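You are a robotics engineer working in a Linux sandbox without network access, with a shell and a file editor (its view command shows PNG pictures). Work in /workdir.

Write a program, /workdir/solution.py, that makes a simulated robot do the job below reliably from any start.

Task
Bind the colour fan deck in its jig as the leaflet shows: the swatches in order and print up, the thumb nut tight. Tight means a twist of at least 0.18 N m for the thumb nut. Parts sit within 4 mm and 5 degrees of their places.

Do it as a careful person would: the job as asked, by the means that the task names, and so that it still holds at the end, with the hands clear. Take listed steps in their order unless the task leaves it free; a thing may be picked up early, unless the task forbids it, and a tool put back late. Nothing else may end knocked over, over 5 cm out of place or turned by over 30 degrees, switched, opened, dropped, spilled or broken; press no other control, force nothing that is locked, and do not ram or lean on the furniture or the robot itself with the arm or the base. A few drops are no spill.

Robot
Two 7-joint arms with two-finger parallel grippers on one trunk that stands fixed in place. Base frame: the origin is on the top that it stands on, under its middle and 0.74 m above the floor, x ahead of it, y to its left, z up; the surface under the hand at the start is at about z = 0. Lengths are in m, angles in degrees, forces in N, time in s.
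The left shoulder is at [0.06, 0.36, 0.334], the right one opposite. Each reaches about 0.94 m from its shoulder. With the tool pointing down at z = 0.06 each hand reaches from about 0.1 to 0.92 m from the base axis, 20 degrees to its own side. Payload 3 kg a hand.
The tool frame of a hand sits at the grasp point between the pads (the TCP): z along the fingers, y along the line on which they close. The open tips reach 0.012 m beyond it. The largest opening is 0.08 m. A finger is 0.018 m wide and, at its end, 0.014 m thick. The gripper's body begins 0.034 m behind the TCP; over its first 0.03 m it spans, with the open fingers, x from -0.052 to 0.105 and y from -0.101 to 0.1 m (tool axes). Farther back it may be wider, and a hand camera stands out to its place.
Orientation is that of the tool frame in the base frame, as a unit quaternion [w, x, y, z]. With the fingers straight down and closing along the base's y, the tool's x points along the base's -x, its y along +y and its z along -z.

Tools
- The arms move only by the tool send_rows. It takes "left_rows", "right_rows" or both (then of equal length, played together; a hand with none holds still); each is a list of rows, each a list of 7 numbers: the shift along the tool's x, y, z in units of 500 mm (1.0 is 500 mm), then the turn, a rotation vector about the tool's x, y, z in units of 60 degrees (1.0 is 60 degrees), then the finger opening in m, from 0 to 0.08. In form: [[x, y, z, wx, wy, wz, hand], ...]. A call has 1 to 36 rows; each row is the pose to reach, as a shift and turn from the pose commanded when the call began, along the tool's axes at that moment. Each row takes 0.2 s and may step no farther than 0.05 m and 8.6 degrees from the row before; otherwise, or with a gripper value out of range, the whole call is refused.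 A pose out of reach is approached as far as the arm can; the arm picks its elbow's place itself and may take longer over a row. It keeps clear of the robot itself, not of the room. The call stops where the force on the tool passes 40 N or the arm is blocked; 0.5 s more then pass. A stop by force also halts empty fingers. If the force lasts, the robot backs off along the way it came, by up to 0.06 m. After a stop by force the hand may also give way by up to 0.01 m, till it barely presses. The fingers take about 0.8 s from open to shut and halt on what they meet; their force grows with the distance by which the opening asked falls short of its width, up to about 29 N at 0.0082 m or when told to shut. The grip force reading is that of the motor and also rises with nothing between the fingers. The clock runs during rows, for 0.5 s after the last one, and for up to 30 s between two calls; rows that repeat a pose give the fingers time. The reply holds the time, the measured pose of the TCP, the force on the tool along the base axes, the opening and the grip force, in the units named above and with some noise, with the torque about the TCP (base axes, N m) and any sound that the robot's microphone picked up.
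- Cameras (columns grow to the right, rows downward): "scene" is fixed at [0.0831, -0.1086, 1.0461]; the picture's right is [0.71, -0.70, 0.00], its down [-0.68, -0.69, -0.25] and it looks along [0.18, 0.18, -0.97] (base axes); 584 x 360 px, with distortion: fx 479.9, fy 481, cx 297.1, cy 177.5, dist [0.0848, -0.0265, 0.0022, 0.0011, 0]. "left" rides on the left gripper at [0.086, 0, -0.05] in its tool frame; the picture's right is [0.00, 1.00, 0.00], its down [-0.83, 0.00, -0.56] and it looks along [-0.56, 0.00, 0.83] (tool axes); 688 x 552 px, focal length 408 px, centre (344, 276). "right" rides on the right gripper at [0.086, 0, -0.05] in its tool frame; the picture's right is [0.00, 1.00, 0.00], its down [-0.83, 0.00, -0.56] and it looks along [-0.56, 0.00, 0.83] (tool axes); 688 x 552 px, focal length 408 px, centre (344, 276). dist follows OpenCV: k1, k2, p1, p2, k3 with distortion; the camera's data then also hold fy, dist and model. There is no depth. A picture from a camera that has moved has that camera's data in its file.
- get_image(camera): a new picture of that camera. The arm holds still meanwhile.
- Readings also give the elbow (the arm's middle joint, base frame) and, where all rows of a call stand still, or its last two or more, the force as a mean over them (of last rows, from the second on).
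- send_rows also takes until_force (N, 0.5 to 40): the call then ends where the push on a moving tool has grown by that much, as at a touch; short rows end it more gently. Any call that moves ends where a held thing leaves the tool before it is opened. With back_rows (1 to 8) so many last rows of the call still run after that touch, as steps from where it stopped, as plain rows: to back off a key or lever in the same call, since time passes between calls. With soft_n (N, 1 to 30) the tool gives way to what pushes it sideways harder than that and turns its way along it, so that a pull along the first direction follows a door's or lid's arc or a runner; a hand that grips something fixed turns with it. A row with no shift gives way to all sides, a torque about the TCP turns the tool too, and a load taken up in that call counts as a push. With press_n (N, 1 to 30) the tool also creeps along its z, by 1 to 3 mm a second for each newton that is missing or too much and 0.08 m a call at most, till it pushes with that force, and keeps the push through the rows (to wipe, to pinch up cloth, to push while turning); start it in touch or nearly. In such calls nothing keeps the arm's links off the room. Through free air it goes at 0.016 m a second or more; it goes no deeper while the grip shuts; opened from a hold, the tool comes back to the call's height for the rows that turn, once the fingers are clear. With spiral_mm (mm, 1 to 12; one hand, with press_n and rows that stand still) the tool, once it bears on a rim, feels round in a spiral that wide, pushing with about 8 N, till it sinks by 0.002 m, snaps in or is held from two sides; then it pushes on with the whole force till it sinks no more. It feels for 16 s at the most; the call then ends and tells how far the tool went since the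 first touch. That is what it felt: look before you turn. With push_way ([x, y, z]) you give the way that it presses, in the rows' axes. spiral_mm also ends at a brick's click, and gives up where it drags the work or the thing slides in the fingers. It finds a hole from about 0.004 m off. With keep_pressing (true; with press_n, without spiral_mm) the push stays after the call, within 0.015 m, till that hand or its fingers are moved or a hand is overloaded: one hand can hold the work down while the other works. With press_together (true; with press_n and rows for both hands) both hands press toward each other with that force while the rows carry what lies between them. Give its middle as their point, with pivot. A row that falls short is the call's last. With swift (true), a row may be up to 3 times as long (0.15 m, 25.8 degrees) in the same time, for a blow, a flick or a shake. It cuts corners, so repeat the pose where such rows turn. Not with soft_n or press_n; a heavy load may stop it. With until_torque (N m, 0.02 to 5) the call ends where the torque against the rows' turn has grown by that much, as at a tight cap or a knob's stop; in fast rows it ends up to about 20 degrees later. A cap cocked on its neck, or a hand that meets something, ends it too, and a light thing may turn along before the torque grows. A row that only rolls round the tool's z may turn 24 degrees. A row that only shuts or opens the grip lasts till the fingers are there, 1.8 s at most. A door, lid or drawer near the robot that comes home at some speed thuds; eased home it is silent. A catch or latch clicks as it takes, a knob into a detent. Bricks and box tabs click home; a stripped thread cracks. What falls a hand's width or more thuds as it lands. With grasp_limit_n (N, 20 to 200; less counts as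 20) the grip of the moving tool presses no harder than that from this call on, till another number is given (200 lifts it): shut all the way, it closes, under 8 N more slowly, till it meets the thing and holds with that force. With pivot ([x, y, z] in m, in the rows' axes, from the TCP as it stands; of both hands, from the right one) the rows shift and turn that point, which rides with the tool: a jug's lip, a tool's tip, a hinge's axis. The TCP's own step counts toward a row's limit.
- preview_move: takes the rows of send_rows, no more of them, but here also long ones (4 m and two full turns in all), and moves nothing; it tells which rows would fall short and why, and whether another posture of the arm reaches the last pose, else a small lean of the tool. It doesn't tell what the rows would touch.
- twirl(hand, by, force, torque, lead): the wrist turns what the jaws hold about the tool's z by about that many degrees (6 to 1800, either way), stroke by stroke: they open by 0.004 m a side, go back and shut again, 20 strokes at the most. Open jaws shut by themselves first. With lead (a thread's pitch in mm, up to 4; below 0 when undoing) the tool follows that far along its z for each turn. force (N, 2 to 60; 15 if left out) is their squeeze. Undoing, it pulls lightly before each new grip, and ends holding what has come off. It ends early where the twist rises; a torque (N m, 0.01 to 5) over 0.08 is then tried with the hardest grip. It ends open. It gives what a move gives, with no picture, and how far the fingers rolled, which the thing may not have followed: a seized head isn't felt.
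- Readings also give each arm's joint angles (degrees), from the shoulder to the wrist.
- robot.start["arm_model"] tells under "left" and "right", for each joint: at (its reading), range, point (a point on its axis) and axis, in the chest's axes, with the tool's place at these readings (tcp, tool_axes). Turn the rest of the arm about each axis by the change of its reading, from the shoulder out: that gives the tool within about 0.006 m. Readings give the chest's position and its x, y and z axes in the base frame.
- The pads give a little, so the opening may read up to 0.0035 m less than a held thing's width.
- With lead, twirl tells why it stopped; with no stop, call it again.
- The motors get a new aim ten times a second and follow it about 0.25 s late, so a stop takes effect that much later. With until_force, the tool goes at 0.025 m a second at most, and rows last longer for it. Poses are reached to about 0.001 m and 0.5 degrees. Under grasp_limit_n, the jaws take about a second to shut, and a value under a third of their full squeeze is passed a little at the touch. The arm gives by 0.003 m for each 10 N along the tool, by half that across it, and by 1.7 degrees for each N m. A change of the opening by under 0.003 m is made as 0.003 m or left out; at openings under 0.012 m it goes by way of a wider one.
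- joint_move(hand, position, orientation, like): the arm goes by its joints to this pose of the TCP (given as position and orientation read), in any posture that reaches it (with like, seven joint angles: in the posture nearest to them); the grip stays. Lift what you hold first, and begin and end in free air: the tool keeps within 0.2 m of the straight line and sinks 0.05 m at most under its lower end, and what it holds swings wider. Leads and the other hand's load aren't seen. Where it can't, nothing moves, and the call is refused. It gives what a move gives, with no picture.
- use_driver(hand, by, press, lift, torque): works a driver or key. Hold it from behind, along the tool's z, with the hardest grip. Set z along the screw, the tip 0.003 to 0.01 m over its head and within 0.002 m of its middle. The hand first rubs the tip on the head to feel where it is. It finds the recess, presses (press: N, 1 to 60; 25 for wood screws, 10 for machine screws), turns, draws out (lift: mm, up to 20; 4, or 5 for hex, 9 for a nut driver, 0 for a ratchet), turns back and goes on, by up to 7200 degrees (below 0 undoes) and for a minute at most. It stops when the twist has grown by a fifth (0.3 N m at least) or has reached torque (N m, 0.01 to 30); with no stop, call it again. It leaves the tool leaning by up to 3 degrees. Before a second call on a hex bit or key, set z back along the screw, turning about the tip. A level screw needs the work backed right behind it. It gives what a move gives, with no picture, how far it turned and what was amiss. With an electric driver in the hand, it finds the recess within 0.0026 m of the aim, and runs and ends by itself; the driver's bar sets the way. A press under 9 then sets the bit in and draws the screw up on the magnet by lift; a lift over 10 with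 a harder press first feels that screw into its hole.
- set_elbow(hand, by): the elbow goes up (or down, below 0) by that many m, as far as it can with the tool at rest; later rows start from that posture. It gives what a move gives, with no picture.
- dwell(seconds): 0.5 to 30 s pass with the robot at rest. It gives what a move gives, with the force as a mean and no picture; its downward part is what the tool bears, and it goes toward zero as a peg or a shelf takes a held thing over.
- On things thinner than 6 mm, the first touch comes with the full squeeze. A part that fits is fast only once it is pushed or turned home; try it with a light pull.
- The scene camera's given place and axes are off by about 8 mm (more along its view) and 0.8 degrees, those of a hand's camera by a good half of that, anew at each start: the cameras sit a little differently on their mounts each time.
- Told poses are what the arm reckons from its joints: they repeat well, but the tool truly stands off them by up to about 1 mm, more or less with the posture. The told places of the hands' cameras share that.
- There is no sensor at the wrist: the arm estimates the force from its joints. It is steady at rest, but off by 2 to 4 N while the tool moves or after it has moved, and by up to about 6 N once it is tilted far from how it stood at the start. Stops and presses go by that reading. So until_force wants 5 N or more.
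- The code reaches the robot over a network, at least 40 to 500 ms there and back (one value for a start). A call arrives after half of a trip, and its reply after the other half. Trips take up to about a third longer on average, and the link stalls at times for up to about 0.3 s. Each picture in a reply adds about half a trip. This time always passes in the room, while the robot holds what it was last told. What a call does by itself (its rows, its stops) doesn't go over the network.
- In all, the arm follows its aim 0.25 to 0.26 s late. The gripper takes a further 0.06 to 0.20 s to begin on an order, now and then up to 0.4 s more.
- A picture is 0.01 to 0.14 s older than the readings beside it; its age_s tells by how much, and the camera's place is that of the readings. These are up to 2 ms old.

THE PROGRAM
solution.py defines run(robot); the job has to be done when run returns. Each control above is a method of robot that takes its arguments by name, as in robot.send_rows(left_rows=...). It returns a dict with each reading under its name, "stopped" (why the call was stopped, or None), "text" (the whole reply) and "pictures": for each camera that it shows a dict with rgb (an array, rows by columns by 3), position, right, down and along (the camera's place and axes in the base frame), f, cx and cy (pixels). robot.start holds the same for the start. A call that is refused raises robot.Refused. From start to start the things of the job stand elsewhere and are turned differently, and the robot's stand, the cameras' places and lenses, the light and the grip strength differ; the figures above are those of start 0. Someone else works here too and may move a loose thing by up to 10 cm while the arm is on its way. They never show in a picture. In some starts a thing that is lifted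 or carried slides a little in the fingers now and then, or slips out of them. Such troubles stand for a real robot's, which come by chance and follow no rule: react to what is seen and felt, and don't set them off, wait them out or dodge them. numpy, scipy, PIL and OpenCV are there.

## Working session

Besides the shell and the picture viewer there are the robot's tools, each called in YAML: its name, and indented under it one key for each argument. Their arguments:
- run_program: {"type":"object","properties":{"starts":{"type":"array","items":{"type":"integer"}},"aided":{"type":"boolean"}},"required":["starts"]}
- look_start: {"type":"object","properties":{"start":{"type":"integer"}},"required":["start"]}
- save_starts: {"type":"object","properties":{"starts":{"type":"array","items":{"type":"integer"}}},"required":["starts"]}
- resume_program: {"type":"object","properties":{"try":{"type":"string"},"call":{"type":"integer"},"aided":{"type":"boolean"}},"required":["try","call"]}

Start 0 reads:
clock: 0.0
left_position: [0.5696, 0.3424, 0.2635]
left_orientation: [0.0, 0.0, 1.0, 0.0]
left_force: [0.0, 0.0, 0.0]
left_wrist_torque: [0.0, 0.0, 0.0]
left_opening: 0.0799
left_grip_force: 0.1
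left_joint angles: [2.2, -1.6, -0.2, 131.3, 0.0, 50.4, 2.0]
left_elbow: [0.1339, 0.357, 0.6519]
right_position: [0.622, -0.1366, 0.3638]
right_orientation: [0.0, 0.001, 1.0, 0.0]
right_force: [0.0, 0.0, 0.0]
right_wrist_torque: [0.0, 0.0, 0.0]
right_opening: 0.0799
right_grip_force: 0.0
right_joint angles: [17.5, 8.7, 4.5, 102.7, -0.7, 68.6, 22.2]
right_elbow: [0.181, -0.315, 0.6339]
chest position: [0.0001, -0.0001, 0.3341]
chest axes: [[1.0, 0.0, 0.0], [0.0, 1.0, 0.0], [0.0, 0.0, 1.0]]
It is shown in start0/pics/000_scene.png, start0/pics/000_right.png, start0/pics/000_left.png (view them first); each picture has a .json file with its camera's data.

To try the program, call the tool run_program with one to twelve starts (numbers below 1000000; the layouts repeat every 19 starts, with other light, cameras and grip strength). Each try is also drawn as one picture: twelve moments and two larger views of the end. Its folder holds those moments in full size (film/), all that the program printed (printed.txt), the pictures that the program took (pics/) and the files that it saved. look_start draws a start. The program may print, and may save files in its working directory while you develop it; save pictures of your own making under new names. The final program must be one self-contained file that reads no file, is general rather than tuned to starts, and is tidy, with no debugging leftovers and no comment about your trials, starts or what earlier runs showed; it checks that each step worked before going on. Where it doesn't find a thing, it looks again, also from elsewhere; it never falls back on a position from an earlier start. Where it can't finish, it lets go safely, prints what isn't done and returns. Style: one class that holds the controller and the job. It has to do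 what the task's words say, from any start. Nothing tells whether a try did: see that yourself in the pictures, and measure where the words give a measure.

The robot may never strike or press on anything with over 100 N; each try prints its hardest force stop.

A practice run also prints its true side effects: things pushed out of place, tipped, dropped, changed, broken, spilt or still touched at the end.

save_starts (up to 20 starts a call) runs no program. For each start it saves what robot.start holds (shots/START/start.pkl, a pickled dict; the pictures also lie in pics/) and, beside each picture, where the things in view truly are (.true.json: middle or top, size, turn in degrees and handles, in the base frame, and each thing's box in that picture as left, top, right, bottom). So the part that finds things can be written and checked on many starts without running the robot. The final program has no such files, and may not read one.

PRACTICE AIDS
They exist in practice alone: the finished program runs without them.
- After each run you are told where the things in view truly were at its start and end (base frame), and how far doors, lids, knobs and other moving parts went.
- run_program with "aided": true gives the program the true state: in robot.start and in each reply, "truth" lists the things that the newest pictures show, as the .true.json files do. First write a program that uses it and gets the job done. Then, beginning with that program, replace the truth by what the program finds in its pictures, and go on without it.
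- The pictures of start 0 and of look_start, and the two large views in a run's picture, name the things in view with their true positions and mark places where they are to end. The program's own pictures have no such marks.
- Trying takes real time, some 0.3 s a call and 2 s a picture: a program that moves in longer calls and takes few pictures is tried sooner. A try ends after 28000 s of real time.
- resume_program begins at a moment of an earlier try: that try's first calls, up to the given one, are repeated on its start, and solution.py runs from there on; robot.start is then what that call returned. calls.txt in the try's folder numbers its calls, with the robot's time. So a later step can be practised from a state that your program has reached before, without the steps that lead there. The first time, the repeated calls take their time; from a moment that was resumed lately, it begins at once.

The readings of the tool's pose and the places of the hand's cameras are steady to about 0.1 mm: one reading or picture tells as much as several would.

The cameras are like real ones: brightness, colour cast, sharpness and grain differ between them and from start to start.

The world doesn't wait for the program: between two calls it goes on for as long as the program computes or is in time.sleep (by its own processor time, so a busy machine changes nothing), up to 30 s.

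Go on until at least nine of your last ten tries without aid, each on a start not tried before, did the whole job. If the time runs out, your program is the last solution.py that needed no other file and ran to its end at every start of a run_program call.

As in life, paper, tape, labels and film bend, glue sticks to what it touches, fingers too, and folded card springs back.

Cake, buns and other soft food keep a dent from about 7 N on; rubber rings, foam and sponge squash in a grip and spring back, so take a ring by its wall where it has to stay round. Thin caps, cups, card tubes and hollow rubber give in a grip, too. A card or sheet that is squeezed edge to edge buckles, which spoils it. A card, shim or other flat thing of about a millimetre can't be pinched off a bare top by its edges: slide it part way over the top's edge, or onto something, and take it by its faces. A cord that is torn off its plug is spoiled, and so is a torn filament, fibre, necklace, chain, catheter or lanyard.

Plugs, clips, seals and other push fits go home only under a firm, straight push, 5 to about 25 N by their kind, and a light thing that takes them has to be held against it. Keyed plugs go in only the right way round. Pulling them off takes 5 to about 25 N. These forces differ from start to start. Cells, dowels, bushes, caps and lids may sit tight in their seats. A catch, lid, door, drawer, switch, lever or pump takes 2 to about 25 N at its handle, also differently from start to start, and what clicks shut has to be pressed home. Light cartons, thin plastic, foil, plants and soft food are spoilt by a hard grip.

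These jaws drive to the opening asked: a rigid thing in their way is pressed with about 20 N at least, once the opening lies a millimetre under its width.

```bash
cd /workdir; ls -laR . | head -50; cat start0/pics/*.json; nproc; free -g; python3 -c "import cv2, scipy, numpy; print(cv2.__version__, scipy.__version__, numpy.__version__)"
```

```text
.:
total 16
drwxr-xr-x  4 agent agent 4096 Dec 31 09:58 .
drwxr-xr-x 22 root  root  4096 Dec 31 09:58 ..
drwxr-xr-x  2 agent agent 4096 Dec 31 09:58 pics
drwxr-xr-x  3 agent agent 4096 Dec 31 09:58 start0

./pics:
total 8
drwxr-xr-x 2 agent agent 4096 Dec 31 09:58 .
drwxr-xr-x 4 agent agent 4096 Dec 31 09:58 ..

./start0:
total 12
drwxr-xr-x 3 agent agent 4096 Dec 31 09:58 .
drwxr-xr-x 4 agent agent 4096 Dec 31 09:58 ..
drwxr-xr-x 2 agent agent 4096 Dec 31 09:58 pics

./start0/pics:
total 1156
drwxr-xr-x 2 agent agent   4096 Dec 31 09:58 .
drwxr-xr-x 3 agent agent   4096 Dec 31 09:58 ..
-rw-r--r-- 1 agent agent    196 Jan  1  1970 000_left.json
-rw-r--r-- 1 agent agent 399943 Jan  1  1970 000_left.png
-rw-r--r-- 1 agent agent    195 Jan  1  1970 000_right.json
-rw-r--r-- 1 agent agent 388274 Jan  1  1970 000_right.png
-rw-r--r-- 1 agent agent    277 Jan  1  1970 000_scene.json
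-rw-r--r-- 1 agent agent 370836 Jan  1  1970 000_scene.png
{"position": [0.4825, 0.3425, 0.3132], "right": [0.0014, 1.0, -0.0003], "down": [0.8273, -0.001, 0.5619], "along": [0.5619, -0.0011, -0.8273], "f": 407.6, "cx": 344.0, "cy": 276.0, "age_s": 0.033}{"position": [0.5359, -0.1365, 0.4146], "right": [0.0024, 1.0, -0.0], "down": [0.8273, -0.0019, 0.5619], "along": [0.5619, -0.0015, -0.8273], "f": 407.6, "cx": 344.0, "cy": 276.0, "age_s": 0.036}{"position": [0.0831, -0.1086, 1.0461], "right": [0.7134, -0.7008, 0.0], "down": [-0.6778, -0.6899, -0.2543], "along": [0.1782, 0.1814, -0.9671], "f": 479.9, "cx": 297.1, "cy": 177.5, "fy": 481.0, "dist": [0.0848, -0.0265, 0.0022, 0.0011, 0], "model": "radial", "age_s": 0.034}2
               total        used        free      shared  buff/cache   available
Mem:               3           0           3           0           0           3
Swap:              0           0           0
4.12.0 1.16.1 2.3.5
```

View /workdir/start0/pics/000_scene.png

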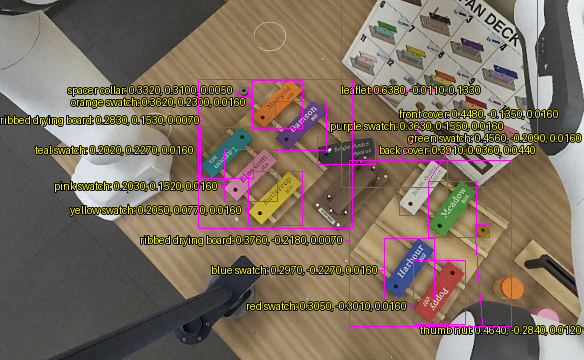

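View /workdir/start0/pics/000_right.png

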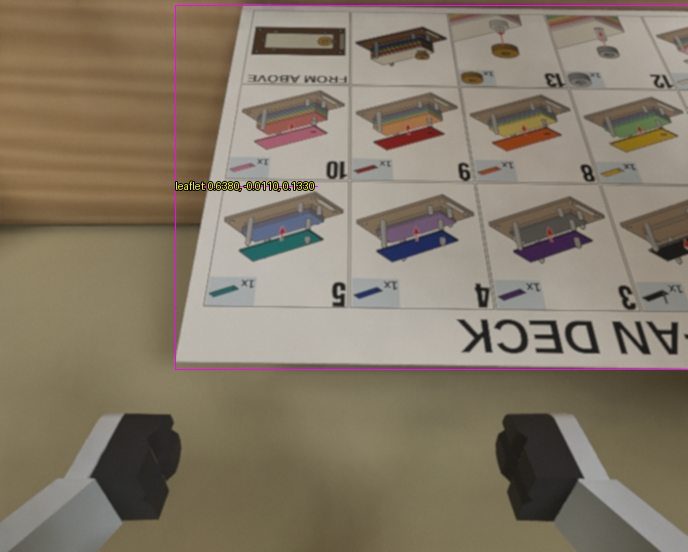

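View /workdir/start0/pics/000_left.png

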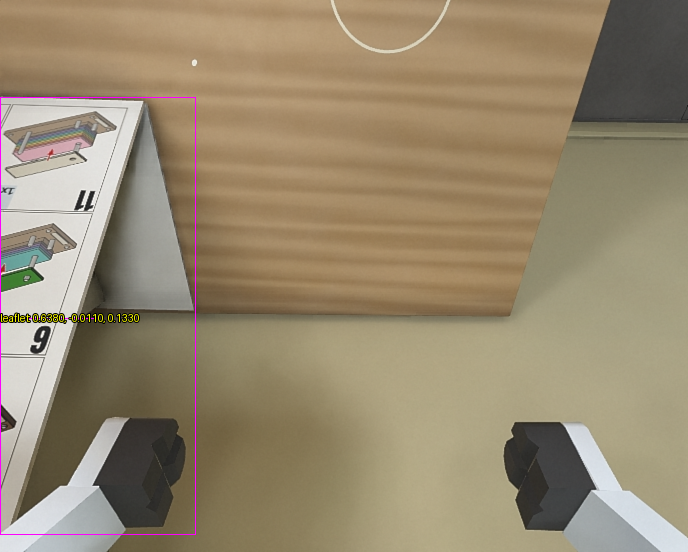

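save_starts:
  starts: [0,1,2,3,4,5,6,7,8,9,10,11,12,13,14,15,16,17,18,19]

```text
shots/0: start.pkl, pics/000_scene.true.json, pics/000_right.true.json, pics/000_left.true.json
shots/1: start.pkl, pics/000_scene.true.json, pics/000_right.true.json, pics/000_left.true.json
shots/2: start.pkl, pics/000_scene.true.json, pics/000_right.true.json, pics/000_left.true.json
shots/3: start.pkl, pics/000_scene.true.json, pics/000_right.true.json, pics/000_left.true.json
shots/4: start.pkl, pics/000_scene.true.json, pics/000_right.true.json, pics/000_left.true.json
shots/5: start.pkl, pics/000_scene.true.json, pics/000_right.true.json, pics/000_left.true.json
shots/6: start.pkl, pics/000_scene.true.json, pics/000_right.true.json, pics/000_left.true.json
shots/7: start.pkl, pics/000_scene.true.json, pics/000_right.true.json, pics/000_left.true.json
shots/8: start.pkl, pics/000_scene.true.json, pics/000_right.true.json, pics/000_left.true.json
shots/9: start.pkl, pics/000_scene.true.json, pics/000_right.true.json, pics/000_left.true.json
shots/10: start.pkl, pics/000_scene.true.json, pics/000_right.true.json, pics/000_left.true.json
shots/11: start.pkl, pics/000_scene.true.json, pics/000_right.true.json, pics/000_left.true.json
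shots/12: start.pkl, pics/000_scene.true.json, pics/000_right.true.json, pics/000_left.true.json
shots/13: start.pkl, pics/000_scene.true.json, pics/000_right.true.json, pics/000_left.true.json
shots/14: start.pkl, pics/000_scene.true.json, pics/000_right.true.json, pics/000_left.true.json
shots/15: start.pkl, pics/000_scene.true.json, pics/000_right.true.json, pics/000_left.true.json
shots/16: start.pkl, pics/000_scene.true.json, pics/000_right.true.json, pics/000_left.true.json
shots/17: start.pkl, pics/000_scene.true.json, pics/000_right.true.json, pics/000_left.true.json
shots/18: start.pkl, pics/000_scene.true.json, pics/000_right.true.json, pics/000_left.true.json
shots/19: start.pkl, pics/000_scene.true.json, pics/000_right.true.json, pics/000_left.true.json
```

look_start:
  start: 1

```text
clock: 0.0
left_position: [0.475, 0.0994, 0.3588]
left_orientation: [0.001, 0.0, 1.0, 0.0]
left_force: [0.0, 0.0, 0.0]
left_wrist_torque: [0.0, 0.0, 0.0]
left_opening: 0.0799
left_grip_force: 0.0
left_joint angles: [46.9, -11.4, -14.0, 127.0, -3.1, 64.0, 34.6]
left_elbow: [0.0859, 0.3619, 0.66]
right_position: [0.461, -0.2547, 0.338]
right_orientation: [0.0, 0.0, 1.0, 0.0]
right_force: [0.0, 0.0, 0.0]
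right_wrist_torque: [0.0, 0.0, 0.0]
right_opening: 0.0799
right_grip_force: 0.1
right_joint angles: [6.0, -23.6, 8.1, 142.0, 3.7, 61.4, 11.7]
right_elbow: [0.0071, -0.3539, 0.6561]
chest position: [0.0001, -0.0, 0.334]
chest axes: [[1.0, 0.0, 0.0], [0.0, 1.0, 0.0], [0.0, 0.0, 1.0]]
pictures: runs/002_start1/pics/000_scene.png, runs/002_start1/pics/000_right.png, runs/002_start1/pics/000_left.png
```

```bash
cd /workdir; ls shots/0 shots/0/pics; cat shots/0/pics/000_scene.true.json; echo; python3 -c "
import pickle
d=pickle.load(open('shots/0/start.pkl','rb'))
for k,v in d.items():
    if k!='pictures': print(k, v)
for k,v in d['pictures'].items(): print(k,{a:(b if a!='rgb' else b.shape) for a,b in v.items()})
"
python3 -c "
import cv2, numpy as np
ims=[cv2.imread(f'/workdir/shots/{i}/pics/000_scene.png') for i in range(20)]
print([i.shape for i in ims])
for k in range(0,20,6):
    s=[cv2.resize(i,(876,540),interpolation=cv2.INTER_CUBIC) for i in ims[k:k+6]]
    while len(s)<6: s.append(s[0]*0)
    cv2.imwrite(f'/tmp/m{k}.png',np.vstack([np.hstack(s[j:j+2]) for j in (0,2,4)]))
"
```

```text
shots/0:
pics
start.pkl

shots/0/pics:
000_left.json
000_left.png
000_left.true.json
000_right.json
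000_right.png
000_right.true.json
000_scene.json
000_scene.png
000_scene.true.json
{"time_s": 0.0, "things": [{"name": "back cover", "centre": [0.391, 0.036, 0.044], "size": [0.04, 0.125, 0.061], "yaw": -124.0, "tilt": 8, "foot_top_z": [0.007, 0.08], "box": [317, 137, 375, 164]}, {"name": "purple swatch", "centre": [0.363, 0.155, 0.016], "size": [0.04, 0.125, 0.004], "yaw": -89.0, "tilt": 0, "foot_top_z": [0.014, 0.018], "box": [275, 101, 326, 150]}, {"name": "blue swatch", "centre": [0.297, -0.227, 0.016], "size": [0.04, 0.125, 0.004], "yaw": -84.0, "tilt": 0, "foot_top_z": [0.014, 0.018], "box": [384, 238, 434, 299]}, {"name": "teal swatch", "centre": [0.202, 0.227, 0.016], "size": [0.04, 0.125, 0.004], "yaw": 91.0, "tilt": 0, "foot_top_z": [0.014, 0.018], "box": [200, 127, 253, 178]}, {"name": "green swatch", "centre": [0.456, -0.209, 0.016], "size": [0.04, 0.125, 0.004], "yaw": -84.0, "tilt": 0, "foot_top_z": [0.014, 0.018], "box": [428, 181, 476, 237]}, {"name": "yellow swatch", "centre": [0.205, 0.077, 0.016], "size": [0.04, 0.125, 0.004], "yaw": -89.0, "tilt": 0, "foot_top_z": [0.014, 0.018], "box": [248, 171, 302, 225]}, {"name": "orange swatch", "centre": [0.362, 0.23, 0.016], "size": [0.04, 0.125, 0.004], "yaw": -89.0, "tilt": 0, "foot_top_z": [0.014, 0.018], "box": [252, 80, 302, 128]}, {"name": "red swatch", "centre": [0.305, -0.301, 0.016], "size": [0.04, 0.125, 0.004], "yaw": 96.0, "tilt": 0, "foot_top_z": [0.014, 0.018], "box": [413, 260, 465, 324]}, {"name": "pink swatch", "centre": [0.203, 0.152, 0.016], "size": [0.04, 0.125, 0.004], "yaw": -89.0, "tilt": 0, "foot_top_z": [0.014, 0.018], "box": [224, 149, 277, 201]}, {"name": "front cover", "centre": [0.448, -0.135, 0.016], "size": [0.04, 0.125, 0.004], "yaw": -84.0, "tilt": 0, "foot_top_z": [0.014, 0.018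], "box": [399, 160, 447, 215]}, {"name": "spacer collar", "centre": [0.332, 0.31, 0.005], "size": [0.019, 0.019, 0.009], "yaw": -29.0, "tilt": 0, "foot_top_z": [0.0, 0.009], "box": [239, 87, 248, 96]}, {"name": "thumb nut", "centre": [0.464, -0.284, 0.012], "size": [0.027, 0.027, 0.013], "yaw": 96.0, "tilt": 0, "foot_top_z": [0.005, 0.018], "box": [475, 224, 489, 237]}, {"name": "leaflet", "centre": [0.638, -0.011, 0.133], "size": [0.42, 0.193, 0.265], "yaw": -91.0, "tilt": 0, "foot_top_z": [0.0, 0.265], "box": [341, -9, 537, 187]}, {"name": "ribbed drying board", "centre": [0.283, 0.153, 0.007], "size": [0.224, 0.27, 0.014], "yaw": -89.0, "tilt": 0, "foot_top_z": [0.0, 0.014], "box": [198, 79, 352, 228]}, {"name": "ribbed drying board", "centre": [0.376, -0.218, 0.007], "size": [0.224, 0.27, 0.014], "yaw": -84.0, "tilt": 0, "foot_top_z": [0.0, 0.014], "box": [349, 160, 511, 326]}]}
stopped None
text clock: 0.0
left_position: [0.5696, 0.3424, 0.2635]
left_orientation: [0.0, 0.0, 1.0, 0.0]
left_force: [0.0, 0.0, 0.0]
left_wrist_torque: [0.0, 0.0, 0.0]
left_opening: 0.0799
left_grip_force: 0.1
left_joint angles: [2.2, -1.6, -0.2, 131.3, 0.0, 50.4, 2.0]
left_elbow: [0.1339, 0.357, 0.6519]
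right_position: [0.622, -0.1366, 0.3638]
right_orientation: [0.0, 0.001, 1.0, 0.0]
right_force: [0.0, 0.0, 0.0]
right_wrist_torque: [0.0, 0.0, 0.0]
right_opening: 0.0799
right_grip_force: 0.0
right_joint angles: [17.5, 8.7, 4.5, 102.7, -0.7, 68.6, 22.2]
right_elbow: [0.181, -0.315, 0.6339]
chest position: [0.0001, -0.0001, 0.3341]
chest axes: [[1.0, 0.0, 0.0], [0.0, 1.0, 0.0], [0.0, 0.0, 1.0]]
clock 0.0
left_position [0.5696, 0.3424, 0.2635]
left_orientation [0.0, 0.0, 1.0, 0.0]
left_force [0.0, 0.0, 0.0]
left_wrist_torque [0.0, 0.0, 0.0]
left_opening 0.0799
left_grip_force 0.1
left_joint angles [2.2, -1.6, -0.2, 131.3, 0.0, 50.4, 2.0]
left_elbow [0.1339, 0.357, 0.6519]
right_position [0.622, -0.1366, 0.3638]
right_orientation [0.0, 0.001, 1.0, 0.0]
right_force [0.0, 0.0, 0.0]
right_wrist_torque [0.0, 0.0, 0.0]
right_opening 0.0799
right_grip_force 0.0
right_joint angles [17.5, 8.7, 4.5, 102.7, -0.7, 68.6, 22.2]
right_elbow [0.181, -0.315, 0.6339]
chest position [0.0001, -0.0001, 0.3341]
chest axes [[1.0, 0.0, 0.0], [0.0, 1.0, 0.0], [0.0, 0.0, 1.0]]
arm_model {'left': {'at': [2.2, -1.59, -0.22, 131.26, -0.02, 50.35, 1.98], 'range': [[-164.0, 164.0], [-99.0, 99.0], [-164.0, 164.0], [6.0, 174.0], [-164.0, 164.0], [-33.0, 179.0], [-209.0, 119.0]], 'point': [[0.06, 0.36, 0.0], [0.06, 0.36, 0.0], [0.0512, 0.3603, 0.3159], [0.1336, 0.3575, 0.3182], [0.4817, 0.3454, 0.1366], [0.4817, 0.3454, 0.1366], [0.5696, 0.3424, 0.0296]], 'axis': [[0.0, 0.0, -1.0], [0.0384, 0.9993, 0.0], [0.0278, -0.0011, -0.9996], [0.0345, 0.9994, -0.0001], [-0.7694, 0.0267, 0.6383], [0.0347, 0.9994, 0.0001], [0.0003, -0.0001, 1.0]], 'slides': [False, False, False, False, False, False, False], 'tcp': [0.5696, 0.3424, -0.0704], 'tool_axes': [[-1.0, 0.0001, 0.0003], [0.0001, 1.0, 0.0001], [-0.0003, 0.0001,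 -1.0]]}, 'right': {'at': [17.5, 8.68, 4.45, 102.71, -0.72, 68.64, 22.22], 'range': [[-164.0, 164.0], [-99.0, 99.0], [-164.0, 164.0], [6.0, 174.0], [-164.0, 164.0], [-33.0, 179.0], [-209.0, 119.0]], 'point': [[0.06, -0.36, 0.0], [0.06, -0.36, 0.0], [0.1055, -0.3457, 0.3124], [0.1811, -0.3151, 0.3], [0.5405, -0.1698, 0.237], [0.5405, -0.1698, 0.237], [0.622, -0.1366, 0.1299]], 'axis': [[0.0, 0.0, 1.0], [-0.3007, 0.9537, 0.0], [0.1439, 0.0454, 0.9885], [-0.373, 0.9278, 0.0117], [0.8625, 0.3513, -0.3643], [-0.3772, 0.9261, 0.0001], [-0.0001, 0.0001, -1.0]], 'slides': [False, False, False, False, False, False, False], 'tcp': [0.622, -0.1366, 0.0299], 'tool_axes': [[-1.0, 0.0011, 0.0001], [0.0011, 1.0, 0.0001], [-0.0001, 0.0001, -1.0]]}}
scene {'position': array([ 0.0831, -0.1086,  1.0461]), 'right': array([ 0.7134, -0.7008,  0.    ]), 'down': array([-0.6778, -0.6899, -0.2543]), 'along': array([ 0.1782,  0.1814, -0.9671]), 'f': 479.9, 'cx': 297.1, 'cy': 177.5, 'fy': 481.0, 'dist': array([ 0.0848, -0.0265,  0.0022,  0.0011,  0.    ]), 'model': 'radial', 'age_s': 0.034, 'rgb': (360, 584, 3)}
right {'position': array([ 0.5359, -0.1365,  0.4146]), 'right': array([ 0.0024,  1.    , -0.    ]), 'down': array([ 0.8273, -0.0019,  0.5619]), 'along': array([ 0.5619, -0.0015, -0.8273]), 'f': 407.6, 'cx': 344.0, 'cy': 276.0, 'age_s': 0.036, 'rgb': (552, 688, 3)}
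left {'position': array([0.4825, 0.3425, 0.3132]), 'right': array([ 1.4e-03,  1.0e+00, -3.0e-04]), 'down': array([ 0.8273, -0.001 ,  0.5619]), 'along': array([ 0.5619, -0.0011, -0.8273]), 'f': 407.6, 'cx': 344.0, 'cy': 276.0, 'age_s': 0.033, 'rgb': (552, 688, 3)}
[(360, 584, 3), (360, 584, 3), (360, 584, 3), (360, 584, 3), (360, 584, 3), (360, 584, 3), (360, 584, 3), (360, 584, 3), (360, 584, 3), (360, 584, 3), (360, 584, 3), (360, 584, 3), (360, 584, 3), (360, 584, 3), (360, 584, 3), (360, 584, 3), (360, 584, 3), (360, 584, 3), (360, 584, 3), (360, 584, 3)]
```

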